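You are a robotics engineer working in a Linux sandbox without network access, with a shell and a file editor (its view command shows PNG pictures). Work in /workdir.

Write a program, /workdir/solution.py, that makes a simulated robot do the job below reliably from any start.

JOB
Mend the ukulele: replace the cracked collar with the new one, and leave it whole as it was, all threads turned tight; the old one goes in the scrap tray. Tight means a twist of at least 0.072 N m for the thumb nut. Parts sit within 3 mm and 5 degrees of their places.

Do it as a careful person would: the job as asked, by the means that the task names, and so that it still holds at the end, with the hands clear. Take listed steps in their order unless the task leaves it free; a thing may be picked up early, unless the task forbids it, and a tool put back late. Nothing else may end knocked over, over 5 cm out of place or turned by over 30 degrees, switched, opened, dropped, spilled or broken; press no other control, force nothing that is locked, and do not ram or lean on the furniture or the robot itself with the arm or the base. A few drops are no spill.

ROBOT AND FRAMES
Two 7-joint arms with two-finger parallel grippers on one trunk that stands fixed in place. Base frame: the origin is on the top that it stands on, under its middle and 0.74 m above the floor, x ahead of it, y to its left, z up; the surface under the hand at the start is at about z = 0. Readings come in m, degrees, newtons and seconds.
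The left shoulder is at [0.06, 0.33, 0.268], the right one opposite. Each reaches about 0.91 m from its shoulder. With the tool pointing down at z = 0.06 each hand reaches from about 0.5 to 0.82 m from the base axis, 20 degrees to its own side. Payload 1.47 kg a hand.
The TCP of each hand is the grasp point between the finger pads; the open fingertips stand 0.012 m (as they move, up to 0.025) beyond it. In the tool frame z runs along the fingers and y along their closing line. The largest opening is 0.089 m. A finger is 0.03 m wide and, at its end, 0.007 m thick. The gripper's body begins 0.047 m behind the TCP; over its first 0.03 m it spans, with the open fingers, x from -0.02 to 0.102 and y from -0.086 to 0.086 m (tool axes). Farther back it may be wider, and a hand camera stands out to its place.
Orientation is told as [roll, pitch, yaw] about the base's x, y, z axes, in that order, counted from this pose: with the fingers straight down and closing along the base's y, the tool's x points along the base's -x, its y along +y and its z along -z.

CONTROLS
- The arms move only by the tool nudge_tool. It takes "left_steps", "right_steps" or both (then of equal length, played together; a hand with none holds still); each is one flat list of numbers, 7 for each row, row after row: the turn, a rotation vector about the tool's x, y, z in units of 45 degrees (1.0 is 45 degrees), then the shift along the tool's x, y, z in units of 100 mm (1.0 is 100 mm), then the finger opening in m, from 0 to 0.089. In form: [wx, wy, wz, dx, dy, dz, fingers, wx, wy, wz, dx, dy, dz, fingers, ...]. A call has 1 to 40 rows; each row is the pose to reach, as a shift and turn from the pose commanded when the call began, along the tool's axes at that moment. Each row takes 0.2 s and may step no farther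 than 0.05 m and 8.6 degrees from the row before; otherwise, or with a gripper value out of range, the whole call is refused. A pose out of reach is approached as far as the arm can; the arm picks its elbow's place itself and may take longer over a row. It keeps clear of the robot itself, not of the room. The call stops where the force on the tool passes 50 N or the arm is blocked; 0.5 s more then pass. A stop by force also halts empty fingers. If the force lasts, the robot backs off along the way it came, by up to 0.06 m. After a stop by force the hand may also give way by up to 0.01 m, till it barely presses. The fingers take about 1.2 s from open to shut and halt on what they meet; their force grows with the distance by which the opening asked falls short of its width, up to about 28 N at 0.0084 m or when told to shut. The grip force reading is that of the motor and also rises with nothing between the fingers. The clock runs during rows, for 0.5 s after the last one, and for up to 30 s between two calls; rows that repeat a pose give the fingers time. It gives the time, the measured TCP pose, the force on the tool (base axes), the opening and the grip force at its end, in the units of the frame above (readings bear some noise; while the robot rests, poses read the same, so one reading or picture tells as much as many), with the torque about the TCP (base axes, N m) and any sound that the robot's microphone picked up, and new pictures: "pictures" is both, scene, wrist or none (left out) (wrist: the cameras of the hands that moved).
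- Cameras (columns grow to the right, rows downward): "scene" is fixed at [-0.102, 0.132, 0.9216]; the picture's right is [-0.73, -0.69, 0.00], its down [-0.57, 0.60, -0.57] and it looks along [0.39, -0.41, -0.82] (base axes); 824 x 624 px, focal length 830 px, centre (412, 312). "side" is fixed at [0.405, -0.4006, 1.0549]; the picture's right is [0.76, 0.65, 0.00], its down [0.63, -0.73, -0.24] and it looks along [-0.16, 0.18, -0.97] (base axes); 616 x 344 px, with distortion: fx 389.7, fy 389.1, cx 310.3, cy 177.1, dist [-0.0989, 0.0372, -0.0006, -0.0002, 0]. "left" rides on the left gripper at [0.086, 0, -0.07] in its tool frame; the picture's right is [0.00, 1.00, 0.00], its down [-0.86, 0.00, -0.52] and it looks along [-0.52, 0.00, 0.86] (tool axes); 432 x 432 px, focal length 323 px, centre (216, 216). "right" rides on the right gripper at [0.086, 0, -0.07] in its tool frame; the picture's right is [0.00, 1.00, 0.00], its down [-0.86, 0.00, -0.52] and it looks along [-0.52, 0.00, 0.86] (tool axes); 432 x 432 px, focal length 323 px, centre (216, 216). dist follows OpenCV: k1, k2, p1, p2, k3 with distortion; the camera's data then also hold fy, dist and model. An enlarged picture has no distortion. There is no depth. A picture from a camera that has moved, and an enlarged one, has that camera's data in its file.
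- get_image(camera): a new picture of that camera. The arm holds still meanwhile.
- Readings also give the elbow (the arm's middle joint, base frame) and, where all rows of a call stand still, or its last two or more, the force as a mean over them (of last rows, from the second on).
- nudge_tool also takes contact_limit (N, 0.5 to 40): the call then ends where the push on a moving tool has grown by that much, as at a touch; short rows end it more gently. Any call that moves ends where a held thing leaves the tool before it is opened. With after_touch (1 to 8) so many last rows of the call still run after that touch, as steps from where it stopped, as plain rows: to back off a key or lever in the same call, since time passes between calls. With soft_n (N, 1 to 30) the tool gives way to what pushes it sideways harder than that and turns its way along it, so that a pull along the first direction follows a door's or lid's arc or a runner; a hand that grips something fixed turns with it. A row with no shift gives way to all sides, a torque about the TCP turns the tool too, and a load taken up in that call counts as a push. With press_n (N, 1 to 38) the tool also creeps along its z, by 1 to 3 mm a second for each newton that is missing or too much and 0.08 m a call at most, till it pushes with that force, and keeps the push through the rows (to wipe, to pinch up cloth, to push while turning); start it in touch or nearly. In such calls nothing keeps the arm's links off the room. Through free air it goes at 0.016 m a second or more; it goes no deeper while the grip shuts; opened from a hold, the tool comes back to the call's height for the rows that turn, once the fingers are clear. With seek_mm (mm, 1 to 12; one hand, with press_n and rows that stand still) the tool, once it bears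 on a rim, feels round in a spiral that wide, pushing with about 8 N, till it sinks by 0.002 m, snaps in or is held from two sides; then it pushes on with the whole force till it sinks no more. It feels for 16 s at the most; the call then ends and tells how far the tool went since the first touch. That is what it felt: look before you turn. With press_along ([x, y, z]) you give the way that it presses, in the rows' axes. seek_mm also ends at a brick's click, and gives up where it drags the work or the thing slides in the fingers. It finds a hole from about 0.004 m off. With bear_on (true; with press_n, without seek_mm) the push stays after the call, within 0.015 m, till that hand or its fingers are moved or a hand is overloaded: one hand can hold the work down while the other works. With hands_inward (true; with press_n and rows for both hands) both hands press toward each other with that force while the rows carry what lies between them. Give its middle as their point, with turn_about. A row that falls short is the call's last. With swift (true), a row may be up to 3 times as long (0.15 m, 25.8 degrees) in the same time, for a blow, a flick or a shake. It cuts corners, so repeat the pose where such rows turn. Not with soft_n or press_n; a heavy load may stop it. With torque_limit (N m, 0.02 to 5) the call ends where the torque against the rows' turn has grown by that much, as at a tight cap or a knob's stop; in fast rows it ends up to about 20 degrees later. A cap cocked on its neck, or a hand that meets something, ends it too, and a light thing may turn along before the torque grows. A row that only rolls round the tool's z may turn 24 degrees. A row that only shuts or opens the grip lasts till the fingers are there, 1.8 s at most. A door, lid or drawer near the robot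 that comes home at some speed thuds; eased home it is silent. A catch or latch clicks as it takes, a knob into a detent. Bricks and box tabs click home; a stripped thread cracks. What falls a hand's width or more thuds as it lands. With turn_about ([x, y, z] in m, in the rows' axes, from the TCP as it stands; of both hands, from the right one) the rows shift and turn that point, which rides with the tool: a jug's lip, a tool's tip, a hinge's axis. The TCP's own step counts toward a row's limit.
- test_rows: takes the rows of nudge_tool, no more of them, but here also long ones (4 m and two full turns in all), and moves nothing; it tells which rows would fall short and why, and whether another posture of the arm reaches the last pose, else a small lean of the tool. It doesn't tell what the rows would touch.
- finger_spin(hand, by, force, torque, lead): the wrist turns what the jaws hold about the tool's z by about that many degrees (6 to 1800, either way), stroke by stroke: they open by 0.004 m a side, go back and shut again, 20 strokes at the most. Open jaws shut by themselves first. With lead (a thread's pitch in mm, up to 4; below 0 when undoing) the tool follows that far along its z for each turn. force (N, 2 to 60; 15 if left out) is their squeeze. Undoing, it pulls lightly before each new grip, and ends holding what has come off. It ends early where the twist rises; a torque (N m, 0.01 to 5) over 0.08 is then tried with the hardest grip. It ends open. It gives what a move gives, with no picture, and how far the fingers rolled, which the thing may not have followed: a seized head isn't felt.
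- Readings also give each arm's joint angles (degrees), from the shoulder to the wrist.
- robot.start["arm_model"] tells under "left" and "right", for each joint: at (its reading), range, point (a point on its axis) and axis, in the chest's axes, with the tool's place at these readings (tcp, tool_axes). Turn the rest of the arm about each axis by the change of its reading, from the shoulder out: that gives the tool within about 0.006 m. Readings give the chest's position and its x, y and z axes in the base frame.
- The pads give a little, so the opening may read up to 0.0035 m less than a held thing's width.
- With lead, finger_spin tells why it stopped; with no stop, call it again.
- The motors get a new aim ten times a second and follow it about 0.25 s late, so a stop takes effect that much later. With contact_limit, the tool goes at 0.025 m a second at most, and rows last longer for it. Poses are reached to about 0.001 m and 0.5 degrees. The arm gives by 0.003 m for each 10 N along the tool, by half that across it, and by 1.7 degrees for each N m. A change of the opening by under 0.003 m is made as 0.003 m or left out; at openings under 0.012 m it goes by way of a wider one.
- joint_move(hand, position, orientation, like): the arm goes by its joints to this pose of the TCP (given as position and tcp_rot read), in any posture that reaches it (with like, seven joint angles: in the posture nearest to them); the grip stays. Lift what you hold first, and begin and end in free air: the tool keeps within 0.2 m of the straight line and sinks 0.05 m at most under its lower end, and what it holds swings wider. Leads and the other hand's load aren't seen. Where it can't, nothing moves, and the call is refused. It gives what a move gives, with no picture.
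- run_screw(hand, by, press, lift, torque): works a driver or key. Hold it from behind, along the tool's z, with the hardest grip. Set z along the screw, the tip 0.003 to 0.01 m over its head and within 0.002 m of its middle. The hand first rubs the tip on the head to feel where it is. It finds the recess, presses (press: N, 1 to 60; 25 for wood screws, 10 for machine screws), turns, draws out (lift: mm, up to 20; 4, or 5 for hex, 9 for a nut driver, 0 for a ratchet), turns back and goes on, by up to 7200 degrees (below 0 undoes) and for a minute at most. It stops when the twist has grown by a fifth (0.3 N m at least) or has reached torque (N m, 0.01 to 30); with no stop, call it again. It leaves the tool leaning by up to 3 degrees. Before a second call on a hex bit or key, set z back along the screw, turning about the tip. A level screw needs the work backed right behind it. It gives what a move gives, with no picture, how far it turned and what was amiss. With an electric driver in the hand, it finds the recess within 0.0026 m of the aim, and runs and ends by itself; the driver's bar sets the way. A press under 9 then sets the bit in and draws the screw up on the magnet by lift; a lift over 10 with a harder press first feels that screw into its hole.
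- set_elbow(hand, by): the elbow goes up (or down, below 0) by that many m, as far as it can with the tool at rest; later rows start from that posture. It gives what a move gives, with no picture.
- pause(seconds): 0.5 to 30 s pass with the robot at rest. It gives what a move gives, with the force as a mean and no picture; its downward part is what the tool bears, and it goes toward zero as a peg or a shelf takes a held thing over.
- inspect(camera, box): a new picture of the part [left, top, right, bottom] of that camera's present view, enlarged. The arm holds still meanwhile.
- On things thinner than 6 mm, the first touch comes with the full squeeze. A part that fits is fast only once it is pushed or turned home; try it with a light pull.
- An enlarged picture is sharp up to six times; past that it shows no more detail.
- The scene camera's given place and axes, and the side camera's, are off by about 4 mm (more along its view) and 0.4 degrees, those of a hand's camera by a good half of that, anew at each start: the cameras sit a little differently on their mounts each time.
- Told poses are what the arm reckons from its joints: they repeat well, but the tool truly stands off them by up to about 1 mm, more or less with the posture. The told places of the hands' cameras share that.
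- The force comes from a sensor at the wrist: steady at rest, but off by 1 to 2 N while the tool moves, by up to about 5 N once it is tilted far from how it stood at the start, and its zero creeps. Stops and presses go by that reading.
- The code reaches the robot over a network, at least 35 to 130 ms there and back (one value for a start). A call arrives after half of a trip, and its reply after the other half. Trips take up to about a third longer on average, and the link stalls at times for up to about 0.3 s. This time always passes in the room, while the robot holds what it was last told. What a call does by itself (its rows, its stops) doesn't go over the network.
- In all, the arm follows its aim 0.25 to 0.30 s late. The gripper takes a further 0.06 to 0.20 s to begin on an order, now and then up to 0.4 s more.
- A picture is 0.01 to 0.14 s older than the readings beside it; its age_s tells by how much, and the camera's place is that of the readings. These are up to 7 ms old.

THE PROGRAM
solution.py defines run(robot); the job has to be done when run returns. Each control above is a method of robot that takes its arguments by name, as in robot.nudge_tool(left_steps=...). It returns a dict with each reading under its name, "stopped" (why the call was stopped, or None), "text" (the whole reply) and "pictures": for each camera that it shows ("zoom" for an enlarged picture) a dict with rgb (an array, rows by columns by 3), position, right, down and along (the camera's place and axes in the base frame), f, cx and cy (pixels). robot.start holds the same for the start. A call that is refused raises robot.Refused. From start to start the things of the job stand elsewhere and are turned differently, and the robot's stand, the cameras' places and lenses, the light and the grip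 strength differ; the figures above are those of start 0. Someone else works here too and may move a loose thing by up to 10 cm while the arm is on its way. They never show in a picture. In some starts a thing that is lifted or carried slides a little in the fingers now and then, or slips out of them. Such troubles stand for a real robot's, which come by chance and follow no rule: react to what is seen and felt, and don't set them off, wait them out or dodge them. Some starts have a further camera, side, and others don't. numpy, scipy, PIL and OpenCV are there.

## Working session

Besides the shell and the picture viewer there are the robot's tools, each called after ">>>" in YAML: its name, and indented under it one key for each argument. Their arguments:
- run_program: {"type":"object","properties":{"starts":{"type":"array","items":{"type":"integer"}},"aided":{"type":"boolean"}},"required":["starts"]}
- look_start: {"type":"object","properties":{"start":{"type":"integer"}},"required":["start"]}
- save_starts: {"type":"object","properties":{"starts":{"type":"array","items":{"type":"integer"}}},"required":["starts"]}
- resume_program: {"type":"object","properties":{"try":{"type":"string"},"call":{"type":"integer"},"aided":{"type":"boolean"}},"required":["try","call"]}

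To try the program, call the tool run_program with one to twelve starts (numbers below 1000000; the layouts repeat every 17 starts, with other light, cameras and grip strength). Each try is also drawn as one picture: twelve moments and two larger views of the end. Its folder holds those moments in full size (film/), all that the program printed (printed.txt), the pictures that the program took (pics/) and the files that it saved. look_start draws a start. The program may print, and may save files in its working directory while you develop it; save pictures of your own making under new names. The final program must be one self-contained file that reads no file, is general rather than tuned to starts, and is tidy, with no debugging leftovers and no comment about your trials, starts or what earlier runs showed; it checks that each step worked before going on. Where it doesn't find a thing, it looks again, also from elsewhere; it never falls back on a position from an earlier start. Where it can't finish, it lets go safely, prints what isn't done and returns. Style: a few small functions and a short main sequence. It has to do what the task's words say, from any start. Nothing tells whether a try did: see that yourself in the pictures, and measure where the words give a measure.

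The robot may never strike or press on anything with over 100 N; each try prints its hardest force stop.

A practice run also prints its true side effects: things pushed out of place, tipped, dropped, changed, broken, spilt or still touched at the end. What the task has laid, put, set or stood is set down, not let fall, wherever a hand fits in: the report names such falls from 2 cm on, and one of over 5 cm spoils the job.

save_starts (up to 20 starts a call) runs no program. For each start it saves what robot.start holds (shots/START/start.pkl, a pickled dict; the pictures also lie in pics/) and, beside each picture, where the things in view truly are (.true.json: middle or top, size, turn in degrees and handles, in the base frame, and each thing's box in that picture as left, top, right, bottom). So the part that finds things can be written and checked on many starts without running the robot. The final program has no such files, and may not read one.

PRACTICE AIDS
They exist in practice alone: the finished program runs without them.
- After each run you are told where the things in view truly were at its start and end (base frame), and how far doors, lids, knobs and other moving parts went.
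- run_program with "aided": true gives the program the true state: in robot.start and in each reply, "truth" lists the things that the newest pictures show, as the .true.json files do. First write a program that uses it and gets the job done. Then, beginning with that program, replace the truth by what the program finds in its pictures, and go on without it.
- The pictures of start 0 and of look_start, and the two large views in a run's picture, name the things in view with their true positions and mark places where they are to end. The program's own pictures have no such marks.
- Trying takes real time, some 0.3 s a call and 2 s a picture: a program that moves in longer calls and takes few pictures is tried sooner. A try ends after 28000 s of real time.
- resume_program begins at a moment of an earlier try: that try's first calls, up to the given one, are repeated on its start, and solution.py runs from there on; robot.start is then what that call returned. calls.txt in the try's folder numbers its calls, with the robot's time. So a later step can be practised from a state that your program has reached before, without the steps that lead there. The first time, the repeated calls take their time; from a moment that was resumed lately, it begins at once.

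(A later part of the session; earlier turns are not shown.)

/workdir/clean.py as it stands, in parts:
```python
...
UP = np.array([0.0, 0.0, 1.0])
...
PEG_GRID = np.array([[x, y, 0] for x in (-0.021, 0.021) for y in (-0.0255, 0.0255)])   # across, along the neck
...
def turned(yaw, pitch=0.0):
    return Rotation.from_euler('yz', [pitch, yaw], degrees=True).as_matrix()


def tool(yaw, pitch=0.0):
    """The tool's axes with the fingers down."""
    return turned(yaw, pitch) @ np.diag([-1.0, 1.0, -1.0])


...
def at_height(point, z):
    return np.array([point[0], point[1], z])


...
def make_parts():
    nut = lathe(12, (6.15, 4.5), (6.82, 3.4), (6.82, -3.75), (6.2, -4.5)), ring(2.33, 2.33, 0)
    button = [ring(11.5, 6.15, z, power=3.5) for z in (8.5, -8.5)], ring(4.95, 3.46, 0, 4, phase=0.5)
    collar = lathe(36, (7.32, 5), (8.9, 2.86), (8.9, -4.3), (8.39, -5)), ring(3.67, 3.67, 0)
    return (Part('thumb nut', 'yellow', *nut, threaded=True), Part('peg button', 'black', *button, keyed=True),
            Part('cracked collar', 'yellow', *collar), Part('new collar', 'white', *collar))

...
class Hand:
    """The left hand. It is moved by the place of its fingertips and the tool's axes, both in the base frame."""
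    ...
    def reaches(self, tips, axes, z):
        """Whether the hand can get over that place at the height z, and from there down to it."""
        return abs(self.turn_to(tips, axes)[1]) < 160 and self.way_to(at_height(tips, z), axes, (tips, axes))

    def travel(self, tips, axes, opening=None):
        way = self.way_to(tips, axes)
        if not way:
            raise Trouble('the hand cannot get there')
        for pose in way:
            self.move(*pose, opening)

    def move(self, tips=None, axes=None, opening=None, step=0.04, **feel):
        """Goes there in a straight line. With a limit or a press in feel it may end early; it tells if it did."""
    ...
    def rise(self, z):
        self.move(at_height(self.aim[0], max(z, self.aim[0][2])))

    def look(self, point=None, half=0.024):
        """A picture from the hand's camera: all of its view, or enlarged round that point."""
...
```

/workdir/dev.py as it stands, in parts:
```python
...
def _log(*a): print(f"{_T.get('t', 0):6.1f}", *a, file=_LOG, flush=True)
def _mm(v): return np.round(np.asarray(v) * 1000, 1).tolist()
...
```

>>> run_program:
  starts: [8,9,10,11,12,13,14,15,16]
  aided: true

```text
start 8: the program ran to its end; ended at 659 s after 245 calls; force stops 0; side effects: none; picture: runs/023_start8/film.png
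truly, at the start (base frame, m): collar middle [0.15, 0.015, 0.009], turned -77.0 degrees; peg button middle [0.244, -0.171, 0.06], turned -90.0 degrees; collar middle [0.286, -0.171, 0.047], turned -90.0 degrees; peg button middle [0.286, -0.171, 0.06], turned -90.0 degrees; collar middle [0.244, -0.12, 0.047], turned -90.0 degrees; peg button middle [0.244, -0.12, 0.06], turned -90.0 degrees; collar middle [0.286, -0.12, 0.047], turned -90.0 degrees; peg button middle [0.286, -0.12, 0.06], turned -90.0 degrees; thumb nut middle [0.244, -0.171, 0.073], turned -90.0 degrees; thumb nut middle [0.286, -0.171, 0.073], turned -90.0 degrees; thumb nut middle [0.244, -0.12, 0.073], turned -90.0 degrees; thumb nut middle [0.286, -0.12, 0.073], turned -90.0 degrees; cracked collar middle [0.244, -0.171, 0.047], turned -90.0 degrees; koa scrap top [0.377, -0.194, 0.004], turned 90.0 degrees; leaflet middle [0.551, -0.207, 0.133], turned -96.0 degrees; scrap tray middle [0.377, -0.194, 0.01], turned 90.0 degrees
truly, at the end (base frame, m): collar middle [0.244, -0.171, 0.047], turned -77.0 degrees; peg button middle [0.244, -0.171, 0.06], turned -90.0 degrees; collar middle [0.286, -0.171, 0.047], turned -90.0 degrees; peg button middle [0.286, -0.171, 0.06], turned -90.0 degrees; collar middle [0.244, -0.12, 0.047], turned -90.0 degrees; peg button middle [0.244, -0.12, 0.06], turned -90.0 degrees; collar middle [0.286, -0.12, 0.047], turned -90.0 degrees; peg button middle [0.286, -0.12, 0.06], turned -90.0 degrees; thumb nut middle [0.244, -0.171, 0.073], turned 55.0 degrees; thumb nut middle [0.286, -0.171, 0.073], turned -90.0 degrees; thumb nut middle [0.244, -0.12, 0.073], turned -90.0 degrees; thumb nut middle [0.286, -0.12, 0.073], turned -90.0 degrees; cracked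 collar middle [0.377, -0.194, 0.009], turned 90.0 degrees; koa scrap top [0.377, -0.194, 0.004], turned 90.0 degrees; scrap tray middle [0.377, -0.194, 0.01], turned 90.0 degrees; blue tray middle [0.15, 0.015, 0.005], turned -77.0 degrees
the thumb nut slipped out; trying again

start 9: the program ran to its end; ended at 661 s after 213 calls; force stops 0; side effects: none; picture: runs/023_start9/film.png
truly, at the start (base frame, m): collar middle [0.215, 0.111, 0.009], turned -70.0 degrees; peg button middle [0.244, -0.121, 0.06], turned -90.0 degrees; collar middle [0.286, -0.121, 0.047], turned -90.0 degrees; peg button middle [0.286, -0.121, 0.06], turned -90.0 degrees; collar middle [0.244, -0.07, 0.047], turned -90.0 degrees; peg button middle [0.244, -0.07, 0.06], turned -90.0 degrees; collar middle [0.286, -0.07, 0.047], turned -90.0 degrees; peg button middle [0.286, -0.07, 0.06], turned -90.0 degrees; thumb nut middle [0.244, -0.121, 0.073], turned -90.0 degrees; thumb nut middle [0.286, -0.121, 0.073], turned -90.0 degrees; thumb nut middle [0.244, -0.07, 0.073], turned -90.0 degrees; thumb nut middle [0.286, -0.07, 0.073], turned -90.0 degrees; cracked collar middle [0.244, -0.121, 0.047], turned -90.0 degrees; koa scrap top [0.372, 0.068, 0.004], turned -110.0 degrees; leaflet middle [0.557, -0.123, 0.133], turned -93.0 degrees; scrap tray middle [0.372, 0.068, 0.01], turned -110.0 degrees
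truly, at the end (base frame, m): collar middle [0.244, -0.121, 0.047], turned -70.0 degrees; peg button middle [0.244, -0.121, 0.06], turned -90.0 degrees; collar middle [0.286, -0.121, 0.047], turned -90.0 degrees; peg button middle [0.286, -0.121, 0.06], turned -90.0 degrees; collar middle [0.244, -0.07, 0.047], turned -90.0 degrees; peg button middle [0.244, -0.07, 0.06], turned -90.0 degrees; collar middle [0.286, -0.07, 0.047], turned -90.0 degrees; peg button middle [0.286, -0.07, 0.06], turned -90.0 degrees; thumb nut middle [0.244, -0.121, 0.073], turned -114.0 degrees; thumb nut middle [0.286, -0.121, 0.073], turned -90.0 degrees; thumb nut middle [0.244, -0.07, 0.073], turned -90.0 degrees; thumb nut middle [0.286, -0.07, 0.073], turned -90.0 degrees; cracked collar middle [0.373, 0.068, 0.009], turned 60.0 degrees; koa scrap top [0.372, 0.068, 0.004], turned -110.0 degrees; scrap tray middle [0.372, 0.068, 0.01], turned -110.0 degrees; blue tray middle [0.215, 0.111, 0.005], turned -70.0 degrees

start 10: the program ran to its end; ended at 632 s after 224 calls; force stops 0; side effects: none; picture: runs/023_start10/film.png
truly, at the start (base frame, m): collar middle [0.368, 0.02, 0.009], turned -128.0 degrees; peg button middle [0.294, -0.171, 0.06], turned -90.0 degrees; collar middle [0.336, -0.171, 0.047], turned -90.0 degrees; peg button middle [0.336, -0.171, 0.06], turned -90.0 degrees; collar middle [0.294, -0.12, 0.047], turned -90.0 degrees; peg button middle [0.294, -0.12, 0.06], turned -90.0 degrees; collar middle [0.336, -0.12, 0.047], turned -90.0 degrees; peg button middle [0.336, -0.12, 0.06], turned -90.0 degrees; thumb nut middle [0.294, -0.171, 0.073], turned -90.0 degrees; thumb nut middle [0.336, -0.171, 0.073], turned -90.0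 degrees; thumb nut middle [0.294, -0.12, 0.073], turned -90.0 degrees; thumb nut middle [0.336, -0.12, 0.073], turned -90.0 degrees; cracked collar middle [0.294, -0.171, 0.047], turned -90.0 degrees; koa scrap top [0.398, -0.149, 0.004], turned 91.0 degrees; blue tray middle [0.368, 0.02, 0.005], turned -128.0 degrees; scrap tray middle [0.398, -0.149, 0.01], turned 91.0 degrees
truly, at the end (base frame, m): collar middle [0.294, -0.172, 0.047], turned -129.0 degrees; peg button middle [0.294, -0.171, 0.06], turned -91.0 degrees; collar middle [0.336, -0.171, 0.047], turned -90.0 degrees; peg button middle [0.336, -0.171, 0.06], turned -90.0 degrees; collar middle [0.294, -0.12, 0.047], turned -90.0 degrees; peg button middle [0.294, -0.12, 0.06], turned -90.0 degrees; collar middle [0.336, -0.12, 0.047], turned -90.0 degrees; peg button middle [0.336, -0.12, 0.06], turned -90.0 degrees; thumb nut middle [0.294, -0.171, 0.073], turned 81.0 degrees; thumb nut middle [0.336, -0.171, 0.073], turned -90.0 degrees; thumb nut middle [0.294, -0.12, 0.073], turned -90.0 degrees; thumb nut middle [0.336, -0.12, 0.073], turned -90.0 degrees; cracked collar middle [0.399, -0.15, 0.009], turned 75.0 degrees; koa scrap top [0.398, -0.149, 0.004], turned 91.0 degrees; scrap tray middle [0.398, -0.149, 0.01], turned 91.0 degrees; blue tray middle [0.368, 0.02, 0.005], turned -128.0 degrees
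the thumb nut is no longer there; trying again

start 11: the program ran to its end; ended at 615 s after 212 calls; force stops 0; side effects: none; picture: runs/023_start11/film.png
truly, at the start (base frame, m): collar middle [0.235, -0.008, 0.009], turned -112.0 degrees; peg button middle [0.294, -0.171, 0.06], turned -90.0 degrees; collar middle [0.336, -0.171, 0.047], turned -90.0 degrees; peg button middle [0.336, -0.171, 0.06], turned -90.0 degrees; collar middle [0.294, -0.12, 0.047], turned -90.0 degrees; peg button middle [0.294, -0.12, 0.06], turned -90.0 degrees; collar middle [0.336, -0.12, 0.047], turned -90.0 degrees; peg button middle [0.336, -0.12, 0.06], turned -90.0 degrees; thumb nut middle [0.294, -0.171, 0.073], turned -90.0 degrees; thumb nut middle [0.336, -0.171, 0.073], turned -90.0 degrees; thumb nut middle [0.294, -0.12, 0.073], turned -90.0 degrees; thumb nut middle [0.336, -0.12, 0.073], turned -90.0 degrees; cracked collar middle [0.294, -0.171, 0.047], turned -90.0 degrees; koa scrap top [0.423, -0.076, 0.004], turned 95.0 degrees; leaflet middle [0.609, -0.13, 0.133], turned -97.0 degrees; scrap tray middle [0.423, -0.076, 0.01], turned 95.0 degrees
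truly, at the end (base frame, m): collar middle [0.295, -0.171, 0.047], turned -95.0 degrees; peg button middle [0.294, -0.171, 0.06], turned -90.0 degrees; collar middle [0.336, -0.171, 0.047], turned -90.0 degrees; peg button middle [0.336, -0.171, 0.06], turned -90.0 degrees; collar middle [0.294, -0.12, 0.047], turned -90.0 degrees; peg button middle [0.294, -0.12, 0.06], turned -90.0 degrees; collar middle [0.336, -0.12, 0.047], turned -90.0 degrees; peg button middle [0.336, -0.12, 0.06], turned -90.0 degrees; thumb nut middle [0.294, -0.171, 0.073], turned 65.0 degrees; thumb nut middle [0.336, -0.171, 0.073], turned -90.0 degrees; thumb nut middle [0.294, -0.12, 0.073], turned -90.0 degrees; thumb nut middle [0.336, -0.12, 0.073], turned -90.0 degrees; cracked collar middle [0.423, -0.076, 0.009], turned 105.0 degrees; koa scrap top [0.423, -0.076, 0.004], turned 95.0 degrees; scrap tray middle [0.423, -0.076, 0.01], turned 95.0 degrees; blue tray middle [0.235, -0.008, 0.005], turned -112.0 degrees

start 12: the program ran to its end; ended at 636 s after 210 calls; force stops 0; side effects: none; picture: runs/023_start12/film.png
truly, at the start (base frame, m): collar middle [0.059, -0.14, 0.009], turned -67.0 degrees; peg button middle [0.258, -0.196, 0.06], turned -45.0 degrees; collar middle [0.288, -0.166, 0.047], turned -45.0 degrees; peg button middle [0.288, -0.166, 0.06], turned -45.0 degrees; collar middle [0.222, -0.16, 0.047], turned -45.0 degrees; peg button middle [0.222, -0.16, 0.06], turned -45.0 degrees; collar middle [0.252, -0.13, 0.047], turned -45.0 degrees; peg button middle [0.252, -0.13, 0.06], turned -45.0 degrees; thumb nut middle [0.258, -0.196, 0.073], turned -45.0 degrees; thumb nut middle [0.288, -0.166, 0.073], turned -45.0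 degrees; thumb nut middle [0.222, -0.16, 0.073], turned -45.0 degrees; thumb nut middle [0.252, -0.13, 0.073], turned -45.0 degrees; cracked collar middle [0.258, -0.196, 0.047], turned -45.0 degrees; koa scrap top [0.191, -0.019, 0.004], turned 31.0 degrees; leaflet middle [0.473, 0.055, 0.133], turned -45.0 degrees; scrap tray middle [0.191, -0.019, 0.01], turned 31.0 degrees
truly, at the end (base frame, m): collar middle [0.258, -0.197, 0.047], turned 143.0 degrees; peg button middle [0.258, -0.196, 0.06], turned -46.0 degrees; collar middle [0.288, -0.166, 0.047], turned -45.0 degrees; peg button middle [0.288, -0.166, 0.06], turned -45.0 degrees; collar middle [0.222, -0.16, 0.047], turned -45.0 degrees; peg button middle [0.222, -0.16, 0.06], turned -45.0 degrees; collar middle [0.252, -0.13, 0.047], turned -45.0 degrees; peg button middle [0.252, -0.13, 0.06], turned -45.0 degrees; thumb nut middle [0.258, -0.196, 0.073], turned 135.0 degrees; thumb nut middle [0.288, -0.166, 0.073], turned -45.0 degrees; thumb nut middle [0.222, -0.16, 0.073], turned -45.0 degrees; thumb nut middle [0.252, -0.13, 0.073], turned -45.0 degrees; cracked collar middle [0.189, -0.02, 0.009], turned -120.0 degrees; koa scrap top [0.191, -0.019, 0.004], turned 31.0 degrees; scrap tray middle [0.191, -0.019, 0.01], turned 31.0 degrees; blue tray middle [0.059, -0.14, 0.005], turned -67.0 degrees

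start 13: the program ran to its end; ended at 624 s after 227 calls; force stops 0; side effects: none; picture: runs/023_start13/film.png
truly, at the start (base frame, m): collar middle [0.161, 0.063, 0.009], turned -108.0 degrees; peg button middle [0.294, -0.171, 0.06], turned -90.0 degrees; collar middle [0.336, -0.171, 0.047], turned -90.0 degrees; peg button middle [0.336, -0.171, 0.06], turned -90.0 degrees; collar middle [0.294, -0.12, 0.047], turned -90.0 degrees; peg button middle [0.294, -0.12, 0.06], turned -90.0 degrees; collar middle [0.336, -0.12, 0.047], turned -90.0 degrees; peg button middle [0.336, -0.12, 0.06], turned -90.0 degrees; thumb nut middle [0.294, -0.171, 0.073], turned -90.0 degrees; thumb nut middle [0.336, -0.171, 0.073], turned -90.0 degrees; thumb nut middle [0.294, -0.12, 0.073], turned -90.0 degrees; thumb nut middle [0.336, -0.12, 0.073], turned -90.0 degrees; cracked collar middle [0.294, -0.171, 0.047], turned -90.0 degrees; koa scrap top [0.354, 0.079, 0.004], turned -72.0 degrees; scrap tray middle [0.354, 0.079, 0.01], turned -72.0 degrees; leaflet middle [0.569, -0.171, 0.133], turned -89.0 degrees
truly, at the end (base frame, m): collar middle [0.294, -0.172, 0.047], turned -77.0 degrees; peg button middle [0.294, -0.171, 0.06], turned -90.0 degrees; collar middle [0.336, -0.171, 0.047], turned -90.0 degrees; peg button middle [0.336, -0.171, 0.06], turned -90.0 degrees; collar middle [0.294, -0.12, 0.047], turned -90.0 degrees; peg button middle [0.294, -0.12, 0.06], turned -90.0 degrees; collar middle [0.336, -0.12, 0.047], turned -90.0 degrees; peg button middle [0.336, -0.12, 0.06], turned -90.0 degrees; thumb nut middle [0.294, -0.171, 0.073], turned 42.0 degrees; thumb nut middle [0.336, -0.171, 0.073], turned -90.0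 degrees; thumb nut middle [0.294, -0.12, 0.073], turned -90.0 degrees; thumb nut middle [0.336, -0.12, 0.073], turned -90.0 degrees; cracked collar middle [0.354, 0.079, 0.009], turned -75.0 degrees; koa scrap top [0.354, 0.079, 0.004], turned -72.0 degrees; leaflet middle [0.569, -0.171, 0.133], turned -89.0 degrees; wax tin middle [0.355, -0.755, 0.017], turned -102.0 degrees
the thumb nut slipped out; trying again

start 14: the program ran to its end; ended at 653 s after 213 calls; force stops 0; side effects: none; picture: runs/023_start14/film.png
truly, at the start (base frame, m): collar middle [0.217, -0.077, 0.009], turned -128.0 degrees; peg button middle [0.294, -0.171, 0.06], turned -90.0 degrees; collar middle [0.336, -0.171, 0.047], turned -90.0 degrees; peg button middle [0.336, -0.171, 0.06], turned -90.0 degrees; collar middle [0.294, -0.12, 0.047], turned -90.0 degrees; peg button middle [0.294, -0.12, 0.06], turned -90.0 degrees; collar middle [0.336, -0.12, 0.047], turned -90.0 degrees; peg button middle [0.336, -0.12, 0.06], turned -90.0 degrees; thumb nut middle [0.294, -0.171, 0.073], turned -90.0 degrees; thumb nut middle [0.336, -0.171, 0.073], turned -90.0 degrees; thumb nut middle [0.294, -0.12, 0.073], turned -90.0 degrees; thumb nut middle [0.336, -0.12, 0.073], turned -90.0 degrees; cracked collar middle [0.294, -0.171, 0.047], turned -90.0 degrees; koa scrap top [0.449, -0.04, 0.004], turned -30.0 degrees; scrap tray middle [0.449, -0.04, 0.01], turned -30.0 degrees; blue tray middle [0.217, -0.077, 0.005], turned -128.0 degrees
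truly, at the end (base frame, m): collar middle [0.294, -0.172, 0.047], turned -128.0 degrees; peg button middle [0.294, -0.171, 0.06], turned -91.0 degrees; collar middle [0.336, -0.171, 0.047], turned -90.0 degrees; peg button middle [0.336, -0.171, 0.06], turned -90.0 degrees; collar middle [0.294, -0.12, 0.047], turned -90.0 degrees; peg button middle [0.294, -0.12, 0.06], turned -90.0 degrees; collar middle [0.336, -0.12, 0.047], turned -90.0 degrees; peg button middle [0.336, -0.12, 0.06], turned -90.0 degrees; thumb nut middle [0.294, -0.171, 0.073], turned 57.0 degrees; thumb nut middle [0.336, -0.171, 0.073], turned -90.0 degrees; thumb nut middle [0.294, -0.12, 0.073], turned -90.0 degrees; thumb nut middle [0.336, -0.12, 0.073], turned -90.0 degrees; cracked collar middle [0.45, -0.041, 0.009], turned 151.0 degrees; koa scrap top [0.449, -0.04, 0.004], turned -30.0 degrees; blue tray middle [0.217, -0.077, 0.005], turned -128.0 degrees; scrap tray middle [0.449, -0.04, 0.01], turned -30.0 degrees

start 15: the program ran to its end; ended at 620 s after 213 calls; force stops 0; side effects: none; picture: runs/023_start15/film.png
truly, at the start (base frame, m): collar middle [0.227, 0.018, 0.009], turned -113.0 degrees; peg button middle [0.244, -0.171, 0.06], turned -90.0 degrees; collar middle [0.286, -0.171, 0.047], turned -90.0 degrees; peg button middle [0.286, -0.171, 0.06], turned -90.0 degrees; collar middle [0.244, -0.12, 0.047], turned -90.0 degrees; peg button middle [0.244, -0.12, 0.06], turned -90.0 degrees; collar middle [0.286, -0.12, 0.047], turned -90.0 degrees; peg button middle [0.286, -0.12, 0.06], turned -90.0 degrees; thumb nut middle [0.244, -0.171, 0.073], turned -90.0 degrees; thumb nut middle [0.286, -0.171, 0.073], turned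 -90.0 degrees; thumb nut middle [0.244, -0.12, 0.073], turned -90.0 degrees; thumb nut middle [0.286, -0.12, 0.073], turned -90.0 degrees; cracked collar middle [0.244, -0.171, 0.047], turned -90.0 degrees; koa scrap top [0.409, 0.04, 0.004], turned -121.0 degrees; scrap tray middle [0.409, 0.04, 0.01], turned -121.0 degrees; leaflet middle [0.586, -0.287, 0.133], turned -88.0 degrees
truly, at the end (base frame, m): collar middle [0.244, -0.171, 0.047], turned -113.0 degrees; peg button middle [0.244, -0.171, 0.06], turned -90.0 degrees; collar middle [0.286, -0.171, 0.047], turned -90.0 degrees; peg button middle [0.286, -0.171, 0.06], turned -90.0 degrees; collar middle [0.244, -0.12, 0.047], turned -90.0 degrees; peg button middle [0.244, -0.12, 0.06], turned -90.0 degrees; collar middle [0.286, -0.12, 0.047], turned -90.0 degrees; peg button middle [0.286, -0.12, 0.06], turned -90.0 degrees; thumb nut middle [0.244, -0.171, 0.073], turned 56.0 degrees; thumb nut middle [0.286, -0.171, 0.073], turned -90.0 degrees; thumb nut middle [0.244, -0.12, 0.073], turned -90.0 degrees; thumb nut middle [0.286, -0.12, 0.073], turned -90.0 degrees; cracked collar middle [0.412, 0.04, 0.009], turned 60.0 degrees; koa scrap top [0.409, 0.04, 0.004], turned -121.0 degrees; blue tray middle [0.227, 0.018, 0.005], turned -113.0 degrees; wax tin middle [0.305, -0.755, 0.017], turned -102.0 degrees

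start 16: the program ran to its end; ended at 274 s after 83 calls; force stops 0; side effects: none; picture: runs/023_start16/film.png
truly, at the start (base frame, m): collar middle [0.202, 0.02, 0.009], turned -88.0 degrees; peg button middle [0.294, -0.171, 0.06], turned -90.0 degrees; collar middle [0.336, -0.171, 0.047], turned -90.0 degrees; peg button middle [0.336, -0.171, 0.06], turned -90.0 degrees; collar middle [0.294, -0.12, 0.047], turned -90.0 degrees; peg button middle [0.294, -0.12, 0.06], turned -90.0 degrees; collar middle [0.336, -0.12, 0.047], turned -90.0 degrees; peg button middle [0.336, -0.12, 0.06], turned -90.0 degrees; thumb nut middle [0.294, -0.171, 0.073], turned -90.0 degrees; thumb nut middle [0.336, -0.171, 0.073], turned -90.0 degrees; thumb nut middle [0.294, -0.12, 0.073], turned -90.0 degrees; thumb nut middle [0.336, -0.12, 0.073], turned -90.0 degrees; cracked collar middle [0.294, -0.171, 0.047], turned -90.0 degrees; koa scrap top [0.39, 0.06, 0.004], turned -125.0 degrees; leaflet middle [0.596, -0.243, 0.133], turned -94.0 degrees; scrap tray middle [0.39, 0.06, 0.01], turned -125.0 degrees
truly, at the end (base frame, m): collar middle [0.202, 0.02, 0.009], turned -88.0 degrees; peg button middle [0.294, -0.171, 0.061], turned -90.0 degrees; collar middle [0.336, -0.171, 0.047], turned -90.0 degrees; peg button middle [0.336, -0.171, 0.06], turned -90.0 degrees; collar middle [0.294, -0.12, 0.047], turned -90.0 degrees; peg button middle [0.294, -0.12, 0.06], turned -90.0 degrees; collar middle [0.336, -0.12, 0.047], turned -90.0 degrees; peg button middle [0.336, -0.12, 0.06], turned -90.0 degrees; thumb nut middle [0.199, -0.12, 0.005], turned 157.0 degrees; thumb nut middle [0.336, -0.171, 0.073], turned -90.0 degrees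; thumb nut middle [0.294, -0.12, 0.073], turned -90.0 degrees; thumb nut middle [0.336, -0.12, 0.073], turned -90.0 degrees; cracked collar middle [0.294, -0.171, 0.047], turned -90.0 degrees; koa scrap top [0.39, 0.06, 0.004], turned -125.0 degrees; blue tray middle [0.202, 0.02, 0.005], turned -88.0 degrees; wax tin middle [0.355, -0.755, 0.017], turned -102.0 degrees
the thumb nut slipped out; trying again
the thumb nut slipped out; trying again
stopped in row 2 (left hand): the held thing left the tool; the commanded pose is now the measured one. Not done: lay_aside thumb nut, lay_aside peg button, scrap cracked collar, put_on new collar, put_on peg button, put_on thumb nut, tighten thumb nut
```

```bash
cd /workdir; grep -v test_rows runs/023_start16/log.txt | sed -n '22,200p' | cut -c1-250; for i in 8 13; do echo == $i; grep -v " J \[" runs/023_start$i/log.txt | grep -v test_rows | cut -c1-200 | grep -B5 -A9 "TROUBLE in \(take\|put\) "; done
```

```text
  35.5    peg [294.7, -171.3, 78.1] yaw 0.0 cam [-1.2, 0.7, -0.5]
  35.5 #30 lay_aside thumb nut
  37.9   #33 J [23, 12, 26, 88, 18, 102, -131] [303.0, -49.7, 332.0] [-0.1, 30.8, -0.2] 8
  37.9 #34 best_yaw [200.0, -180.0, 0.0]
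  37.9    yaw 345
  37.9 #35 take thumb nut
  40.4   #37 J [42, 24, 26, 105, -12, 54, -107] [294.4, -171.6, 125.7] [0.0, 0.3, -0.1] 8
  40.4   #38 [8] sight thumb nut  True 0.81 [294.1, -171.1, 74.4] yaw -1.6 tilt 0.0 
  42.0   #40 [9] sight thumb nut  True 0.8 [294.5, -171.1, 73.7] yaw -0.8 tilt 0.0 
  42.0   #41 [10] sight thumb nut  True 0.8 [294.3, -171.2, 74.0] yaw 15.9 tilt 0.0 
  98.5 #43 finger_spin {'hand': 'left', 'by': -720, 'lead': -0.7, 'force': 30} -720.0 [295.1, -170.7, 100.8] [0.1, 0.1, 179.8] gap 0.0216 F [0.2, -0.1, -0.2] 
  98.5   #44 [11] sight thumb nut  True 0.88 [294.9, -171.2, 75.2] yaw 1.0 tilt 0.0 
 165.1 #46 finger_spin {'hand': 'left', 'by': -720, 'lead': -0.7, 'force': 30} -720.0 [294.7, -170.7, 100.6] [0.0, -0.2, -179.9] gap 0.0216 F [-0.2, 0.1, 0.1] 
 165.1   #47 [12] sight thumb nut  True 0.86 [294.6, -171.4, 76.6] yaw 0.4 tilt 0.0 
 230.9 #49 finger_spin {'hand': 'left', 'by': -720, 'lead': -0.7, 'force': 30} -720.0 [294.3, -171.0, 102.1] [-0.6, -0.5, 179.7] gap 0.0216 F [0.1, 0.4, 0.1] 
 230.9   #50 [13] sight thumb nut  True 0.85 [294.7, -171.1, 77.7] yaw 3.5 tilt 0.0 
 241.1 #52 finger_spin {'hand': 'left', 'by': -720, 'lead': -0.7, 'force': 30} -120.0 [294.8, -170.7, 106.4] [-0.2, 0.1, -60.2] gap 0.0135 F [-0.1, 0.2, 0.0] it has come off its thread and is still held
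 242.3 #53 put thumb nut [200.0, -180.0, 4.5]
 247.5 #55 nudge_tool {}  [236.2, -177.2, 125.8] [-0.3, 0.3, 107.2] gap 0.0 F [-0.1, -0.1, 0.1] stopped in row 24 (left hand): the held thing left the tool;
 247.5   #55 J [67, 19, 4, 110, -2, 51, 0] [236.2, -177.2, 125.8] [-0.3, 0.3, 107.2] 39
 247.5 TROUBLE in put the thumb nut slipped out
 247.5 TROUBLE in lay_aside the thumb nut slipped out
 248.5 #56 lay_aside thumb nut
 252.3   #59 J [45, 11, 0, 88, 22, 103, -134] [302.9, -49.4, 332.0] [-0.3, 31.0, 0.1] 15
 252.3 #60 best_yaw [200.0, -120.0, 0.0]
 252.3    yaw 0
 252.3 #61 take thumb nut
 252.3 #61 search thumb nut
 253.6   #66 [16] sight thumb nut  True 0.92 [241.0, -176.7, -1.0] yaw 22.5 tilt 0.0 
 253.6 #66 best_yaw [241.0, -176.7, -1.0]
 253.6    yaw 353
 256.7   #69 J [66, 19, 5, 110, -2, 51, -116] [240.3, -176.7, 125.6] [0.1, 0.0, -7.6] 8
 256.7   #70 [17] sight thumb nut  True 0.9 [241.1, -175.0, 2.8] yaw 19.3 tilt 0.0 
 258.6   #72 [18] sight thumb nut  True 0.84 [241.1, -174.9, 4.3] yaw 25.2 tilt 0.0 
 261.0 #73 nudge_tool {'contact_limit': 5}  [241.5, -174.8, 27.8] [0.0, -0.1, -7.6] gap 0.0321 F [-0.2, -0.1, 0.2] 
 265.5   #75 J [65, 19, 5, 110, -2, 51, -116] [241.2, -174.6, 125.5] [0.0, 0.0, -7.6] 11
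 265.5 #75 put thumb nut [200.0, -120.0, 4.5]
 268.0   #79 [19] sight thumb nut held True 0.82 [200.0, -119.8, 32.9] yaw -1.8 tilt 0.7 [0.2, -0.6, -1.7]
 271.7 #81 nudge_tool {'contact_limit': 3}  [200.5, -119.9, 33.6] [0.3, 0.2, -0.1] gap 0.0 F [-0.2, 0.9, 2.4] stopped in row 9 (left hand): the held thing left the tool; 
 271.7 TROUBLE in put the thumb nut slipped out
 271.7 TROUBLE in lay_aside the thumb nut slipped out
 272.7 #82 nudge_tool {}  [200.2, -119.4, 88.0] [0.2, 0.2, -0.1] gap 0.0 F [-0.2, 0.0, 0.2] stopped in row 2 (left hand): the held thing left the tool; 
 272.7 #82 let_go
 274.3 END
== 8
 227.1 #49 finger_spin {'hand': 'left', 'by': -720, 'lead': -0.7, 'force': 30} -720.0 [244.5, -171.0, 101.6] [-0.5, 0.1, -179.7] gap 0.0216 F [-0.1, -0.7, -0.1] 
 227.1   #50 [13] sight thumb nut  True 0.86 [244.2, -170.4, 77.7] yaw 1.6 tilt 0.0 
 237.2 #52 finger_spin {'hand': 'left', 'by': -720, 'lead': -0.7, 'force': 30} -120.0 [244.9, -170.7, 107.1] [0.0, -0.1, -59.3] gap 0.0135 F [-0.2, -0.3, 0.0] it has come off its thread and is still h
 238.3 #53 put thumb nut [150.0, -150.0, 4.5]
 245.9 #55 nudge_tool {}  [151.1, -150.9, 125.8] [0.0, -0.1, 6.2] gap 0.0 F [-0.3, -1.0, 0.2] stopped in row 36 (left hand): the held thing left the tool;
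 245.9 TROUBLE in put the thumb nut slipped out
 245.9 TROUBLE in lay_aside the thumb nut slipped out
 246.9 #56 lay_aside thumb nut
 249.1 #60 best_yaw [270.0, -20.0, 0.0]
 249.1    yaw 255
 249.1 #61 take thumb nut
 249.1 #61 search thumb nut
 250.4   #66 [16] sight thumb nut  True 0.93 [152.2, -152.7, -3.4] yaw 2.3 tilt 0.0 
 250.4 #66 best_yaw [152.2, -152.7, -3.4]
 250.4    yaw 2
== 13
 391.1    yaw 3
 394.4   #170 [41] sight thumb nut  True 0.89 [200.5, -150.0, 1.0] yaw 1.6 tilt 0.0 
 396.2   #172 [42] sight thumb nut  True 0.88 [200.5, -150.0, 3.0] yaw 18.3 tilt 0.0 
 398.4 #173 nudge_tool {'contact_limit': 5}  [200.2, -150.3, 28.2] [-0.4, 0.2, 3.0] gap 0.0316 F [-0.1, -0.1, -0.1] 
 402.4 #175 nudge_tool {}  [200.2, -150.4, 119.0] [-0.4, 0.2, 3.0] gap 0.0 F [0.1, 0.1, -0.3] stopped in row 10 (left hand): the held thing left the tool;
 402.4 TROUBLE in take the thumb nut slipped out
 402.4 TROUBLE in put_on the thumb nut slipped out
 403.4 #176 put_on thumb nut
 403.4 #176 take thumb nut
 403.4 #176 search thumb nut
 405.7   #181 [44] sight thumb nut  True 0.93 [200.0, -152.9, -0.5] yaw 9.2 tilt 0.0 
 405.7 #181 best_yaw [200.0, -152.9, -0.5]
 405.7    yaw 354
 408.9   #185 [45] sight thumb nut  True 0.88 [201.2, -151.3, 1.6] yaw 20.7 tilt 0.0 
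 410.6   #187 [46] sight thumb nut  True 0.89 [201.0, -151.2, 2.8] yaw 18.1 tilt 0.0 
```

```bash
cd /workdir; grep -h -o "stopped[^\"]*\|the twist[^\"]*\|fingers slip[^\"]*" runs/0[01]*/log.txt runs/0[01]*/printed.txt 2>/dev/null | grep -v "in row" | cut -c1-160 | sort | uniq -c | sort -rn | head -12; grep -n "^ *[0-9.]* #[0-9]* \(lay_aside\|scrap\|put_on\|tighten\|put\) \|peg \[" runs/023_start9/log.txt; sed -n '1,3p;88,92p' runs/023_start9/calls.txt | cut -c1-150
```

```text
      4 stopped or 'the hand fell short')
      2 stopped: the twist at the wrist rose to the torque asked for the twist at the wrist rose to the torque asked for
      1 the twist at the wrist rose to the torque asked for [ 0.2938 -0.1708  0.099 ] [-0.6, 0.3, 49.4] 0.0202
      1 the twist at the wrist rose to the torque asked for [ 0.2936 -0.1709  0.0945] [0.1, -0.4, 10.8] 0.02
      1 the twist at the wrist rose to the torque asked for [ 0.2581 -0.1953  0.0982] [0.6, 1.0, 92.7] 0.0201
      1 the twist at the wrist rose to the torque asked for [ 0.245  -0.1702  0.0946] [-0.7, 0.2, 46.5] 0.0208
      1 the twist at the wrist rose to the torque asked for [ 0.2428 -0.1217  0.0968] [-0.5, -0.5, 40.6] 0.0207
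      1 the twist at the wrist rose to the torque asked for [ 0.1938 -0.1705  0.1004] [-0.9, -0.7, 45.9] 0.0199
      1 stopped: the twist at the wrist rose to the torque asked for
      1 stopped: it has come off its thread and is still held
      1 stopped', 'text', 'time_s', 'left_position', 'left_tcp_rot', 'left_force', 'left_wrist_torque', 'left_finger_gap', 'left_grip_force', 'left_joint angles', 'left
      1 stopped', 'text', 'time_s', 'left_position', 'left_tcp_rot', 'left_force', 'left_mean force', 'left_wrist_torque', 'left_finger_gap', 'left_grip_force', 'left_j
21:  39.6    peg [244.0, -120.8, 77.7] yaw 359.8 cam [0.7, 1.8, 3.9]
22:  39.6 #30 lay_aside thumb nut
38: 253.2 #53 put thumb nut [150.0, -110.0, 4.5]
43: 271.4 #63 lay_aside peg button
52: 290.3 #76 put peg button [390.0, -150.0, 8.5]
57: 314.6 #86 scrap cracked collar
67: 332.3 #99 put cracked collar [373.6, 69.0, 9.0]
73: 352.8 #113 put_on new collar
84: 366.6 #127 put new collar [244.0, -120.8, 46.7]
90: 385.1 #138 put_on peg button
102: 412.6 #152 put peg button [244.0, -120.8, 60.2]
107: 435.7 #162 put_on thumb nut
119: 450.5 #176 put thumb nut [244.0, -120.8, 77.7]
123: 461.3 #186 tighten thumb nut
1 5.7 s joint_move
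2 5.8 s test_rows
3 6.0 s test_rows
88 314.8 s test_rows
89 321.9 s nudge_tool
90 322.1 s get_image
91 322.3 s test_rows
92 322.4 s test_rows
```

```bash
cd /workdir; cat > exp_base.py <<'EOF'

def resume(robot, top, yaw, cam):
    st = robot.get_image(camera='left'); robot.start = st
    hand = Hand(robot); hand.camera_error = np.array(cam) / 1000; hand.opening = round(hand.gap, 3); hand.look()
    parts = make_parts(); top = np.array(top) / 1000
    others = top + (PEG_GRID[1:] - PEG_GRID[0]) @ turned(yaw).T
    peg = SimpleNamespace(top=top, yaw=yaw, others=others, clear=top[2] + 0.022)
    level = top
    for part in parts[:3]:
        part.home = level - UP * part.height / 2; level = level - UP * part.height
    parts[3].home = parts[2].home
    return hand, peg, parts
EOF
cat > ex20.py <<'EOF'

def _run0(robot):
    hand, peg, (nut, button, old, new) = resume(robot, [244.0, -120.8, 77.7], 0, [0.7, 1.8, 3.9])
    spot = np.array([0.27, 0.02, 0.0])
    hand.rise(0.1)
    hand.travel(at_height(spot, 0.1), tool(0), 0.0)
    for sp in [(0.27, 0.02), (0.15, -0.11), (0.39, -0.15), (0.2, -0.18), (0.35, -0.02)]:
        for pitch in 45, 60, 68:
            _log(sp, pitch, [y for y in range(-180, 180, 30) if hand.reaches(at_height(sp, 0.015), tool(y, pitch), 0.1)])
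    for pitch in 0, 20, 45:
        hand.travel(at_height(spot, 0.1), tool(0, pitch), 0.0133)
        hand.move(at_height(spot, 0.025))
        hand.move(at_height(spot, -0.005), step=0.001, contact_limit=2)
        _log('touch', pitch, _mm(hand.tips))
        robot.get_image(camera='scene')
        hand.rise(0.1)
EOF
cat clean.py dev.py exp_base.py ex20.py > solution.py
```

```text
(no output)
```

>>> resume_program:
  try: "023_start9"
  call: 113
  aided: true

```text
start 9: the program ran to its end; ended at 353 s after 1 calls; force stops 0; side effects: none; picture: runs/024_start9/film.png
truly, at the start (base frame, m): collar middle [0.215, 0.111, 0.009], turned -70.0 degrees; peg button middle [0.244, -0.121, 0.06], turned -90.0 degrees; collar middle [0.286, -0.121, 0.047], turned -90.0 degrees; peg button middle [0.286, -0.121, 0.06], turned -90.0 degrees; collar middle [0.244, -0.07, 0.047], turned -90.0 degrees; peg button middle [0.244, -0.07, 0.06], turned -90.0 degrees; collar middle [0.286, -0.07, 0.047], turned -90.0 degrees; peg button middle [0.286, -0.07, 0.06], turned -90.0 degrees; thumb nut middle [0.244, -0.121, 0.073], turned -90.0 degrees; thumb nut middle [0.286, -0.121, 0.073], turned -90.0 degrees; thumb nut middle [0.244, -0.07, 0.073], turned -90.0 degrees; thumb nut middle [0.286, -0.07, 0.073], turned -90.0 degrees; cracked collar middle [0.244, -0.121, 0.047], turned -90.0 degrees; koa scrap top [0.372, 0.068, 0.004], turned -110.0 degrees; leaflet middle [0.557, -0.123, 0.133], turned -93.0 degrees; scrap tray middle [0.372, 0.068, 0.01], turned -110.0 degrees
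truly, at the end (base frame, m): collar middle [0.215, 0.111, 0.009], turned -70.0 degrees; peg button middle [0.39, -0.151, 0.009], turned 165.0 degrees; collar middle [0.286, -0.121, 0.047], turned -90.0 degrees; peg button middle [0.286, -0.121, 0.06], turned -90.0 degrees; collar middle [0.244, -0.07, 0.047], turned -90.0 degrees; peg button middle [0.244, -0.07, 0.06], turned -90.0 degrees; collar middle [0.286, -0.07, 0.047], turned -90.0 degrees; peg button middle [0.286, -0.07, 0.06], turned -90.0 degrees; thumb nut middle [0.148, -0.111, 0.005], turned -75.0 degrees; thumb nut middle [0.286, -0.121, 0.073], turned -90.0 degrees; thumb nut middle [0.244, -0.07, 0.073], turned -90.0 degrees; thumb nut middle [0.286, -0.07, 0.073], turned -90.0 degrees; cracked collar middle [0.373, 0.068, 0.009], turned 60.0 degrees; koa scrap top [0.372, 0.068, 0.004], turned -110.0 degrees; wax tin middle [0.305, -0.705, 0.017], turned -102.0 degrees; scrap tray middle [0.372, 0.068, 0.01], turned -110.0 degrees
77.7], 0, [0.7, 1.8, 3.9])
                                         ~~~~~~^^^^^^^^^^^^^^^^^^^^^^^^^^^^^^^^^^^^^^^^^^^^^^^^^^
  File "solution.py", line 713, in resume
    hand = Hand(robot); hand.camera_error = np.array(cam) / 1000; hand.opening = round(hand.gap, 3); hand.look()
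  File "solution.py", line 261, in __init__
    self.read(robot.start)
    ~~~~~~~~~^^^^^^^^^^^^^
  File "solution.py", line 266, in read
    axes = Rotation.from_euler('xyz', reply['left_tcp_rot'], degrees=True).as_matrix() @ tool(0)
                                      ~~~~~^^^^^^^^^^^^^^^^
KeyError: 'left_tcp_rot'
```

```bash
cd /workdir; sed -i "s/st = robot.get_image(camera='left'); robot.start = st/st = dict(robot.pause(seconds=0.5), pictures=robot.get_image(camera='left')['pictures']); robot.start = st/" exp_base.py; cat clean.py dev.py exp_base.py ex20.py > solution.py
```

```text
(no output)
```

>>> resume_program:
  try: "023_start9"
  call: 113
  aided: true

```text
start 9: the program ran to its end; ended at 419 s after 282 calls; force stops 0; side effects: none; picture: runs/025_start9/film.png
truly, at the start (base frame, m): collar middle [0.215, 0.111, 0.009], turned -70.0 degrees; peg button middle [0.244, -0.121, 0.06], turned -90.0 degrees; collar middle [0.286, -0.121, 0.047], turned -90.0 degrees; peg button middle [0.286, -0.121, 0.06], turned -90.0 degrees; collar middle [0.244, -0.07, 0.047], turned -90.0 degrees; peg button middle [0.244, -0.07, 0.06], turned -90.0 degrees; collar middle [0.286, -0.07, 0.047], turned -90.0 degrees; peg button middle [0.286, -0.07, 0.06], turned -90.0 degrees; thumb nut middle [0.244, -0.121, 0.073], turned -90.0 degrees; thumb nut middle [0.286, -0.121, 0.073], turned -90.0 degrees; thumb nut middle [0.244, -0.07, 0.073], turned -90.0 degrees; thumb nut middle [0.286, -0.07, 0.073], turned -90.0 degrees; cracked collar middle [0.244, -0.121, 0.047], turned -90.0 degrees; koa scrap top [0.372, 0.068, 0.004], turned -110.0 degrees; leaflet middle [0.557, -0.123, 0.133], turned -93.0 degrees; scrap tray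 middle [0.372, 0.068, 0.01], turned -110.0 degrees
truly, at the end (base frame, m): collar middle [0.215, 0.111, 0.009], turned -70.0 degrees; peg button middle [0.39, -0.151, 0.009], turned 165.0 degrees; collar middle [0.286, -0.121, 0.047], turned -90.0 degrees; peg button middle [0.286, -0.121, 0.06], turned -90.0 degrees; collar middle [0.244, -0.07, 0.047], turned -90.0 degrees; peg button middle [0.244, -0.07, 0.06], turned -90.0 degrees; collar middle [0.286, -0.07, 0.047], turned -90.0 degrees; peg button middle [0.286, -0.07, 0.06], turned -90.0 degrees; thumb nut middle [0.148, -0.111, 0.005], turned -75.0 degrees; thumb nut middle [0.286, -0.121, 0.073], turned -90.0 degrees; thumb nut middle [0.244, -0.07, 0.073], turned -90.0 degrees; thumb nut middle [0.286, -0.07, 0.073], turned -90.0 degrees; cracked collar middle [0.373, 0.068, 0.009], turned 60.0 degrees; koa scrap top [0.372, 0.068, 0.004], turned -110.0 degrees; scrap tray middle [0.372, 0.068, 0.01], turned -110.0 degrees; blue tray middle [0.215, 0.111, 0.005], turned -70.0 degrees
```

```bash
cd /workdir; grep -v test_rows runs/025_start9/log.txt | cut -c1-200; ls runs/025_start9/pics | tail -5
```

```text
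 357.6   #6 J [96, -12, -40, 145, -10, 45, -116] [269.5, 20.3, 126.0] [0.2, 0.4, 0.1] 7
 357.6 (0.27, 0.02) 45 [-180, -150, -120, -90, -30, 0, 30, 60, 90, 120, 150]
 357.6 (0.27, 0.02) 60 [-150, -120, -90, -30, 0, 30, 60, 90, 150]
 357.6 (0.27, 0.02) 68 [-120, -90, -30, 0, 30, 60, 90, 150]
 357.6 (0.15, -0.11) 45 [-180, -150, -60, -30, 0, 30, 60, 90, 120]
 357.6 (0.15, -0.11) 60 [-60, -30, 0, 30, 60, 90, 120]
 357.6 (0.15, -0.11) 68 [-30, 0, 30, 60, 90]
 357.6 (0.39, -0.15) 45 [-180, -150, -120, 0, 30, 60, 90, 120, 150]
 357.6 (0.39, -0.15) 60 [-180, -150, 30, 60, 90, 120, 150]
 357.6 (0.39, -0.15) 68 [-180, -150, 30, 60, 90, 120, 150]
 357.6 (0.2, -0.18) 45 [-180, -30, 0, 30, 60, 90, 120, 150]
 357.6 (0.2, -0.18) 60 [0, 30, 60, 90, 120]
 357.6 (0.2, -0.18) 68 [0, 30, 60, 90]
 357.6 (0.35, -0.02) 45 [-180, -150, -120, -90, -30, 0, 30, 60, 90, 120, 150]
 357.6 (0.35, -0.02) 60 [-180, -150, -120, -90, -30, 0, 30, 60, 90, 120, 150]
 357.6 (0.35, -0.02) 68 [-180, -150, -120, -90, 0, 30, 60, 90, 120, 150]
 398.8 #268 nudge_tool {'contact_limit': 2}  [269.6, 20.9, 25.2] [0.2, 0.2, 0.1] gap 0.0128 F [-0.5, 0.6, 0.7] stopped in row 30 (left hand): the force on the tool changed
 398.8 touch 0 [269.5, 21.0, -0.3]
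 408.6 #274 nudge_tool {'contact_limit': 2}  [278.5, 20.9, 28.8] [0.1, 20.0, -0.1] gap 0.0128 F [-0.3, 0.6, 0.6] stopped in row 23 (left hand): the force on the tool changed
 408.6 touch 20 [269.8, 21.0, 4.8]
 417.3 #280 nudge_tool {'contact_limit': 2}  [287.5, 20.6, 28.4] [0.1, 44.9, 0.0] gap 0.0128 F [-0.6, 1.0, 1.6] stopped in row 18 (left hand): the force on the tool changed
 417.3 touch 45 [269.5, 20.6, 10.3]
 418.9 END
404_scene.png
410_scene.json
410_scene.png
416_scene.json
416_scene.png
```

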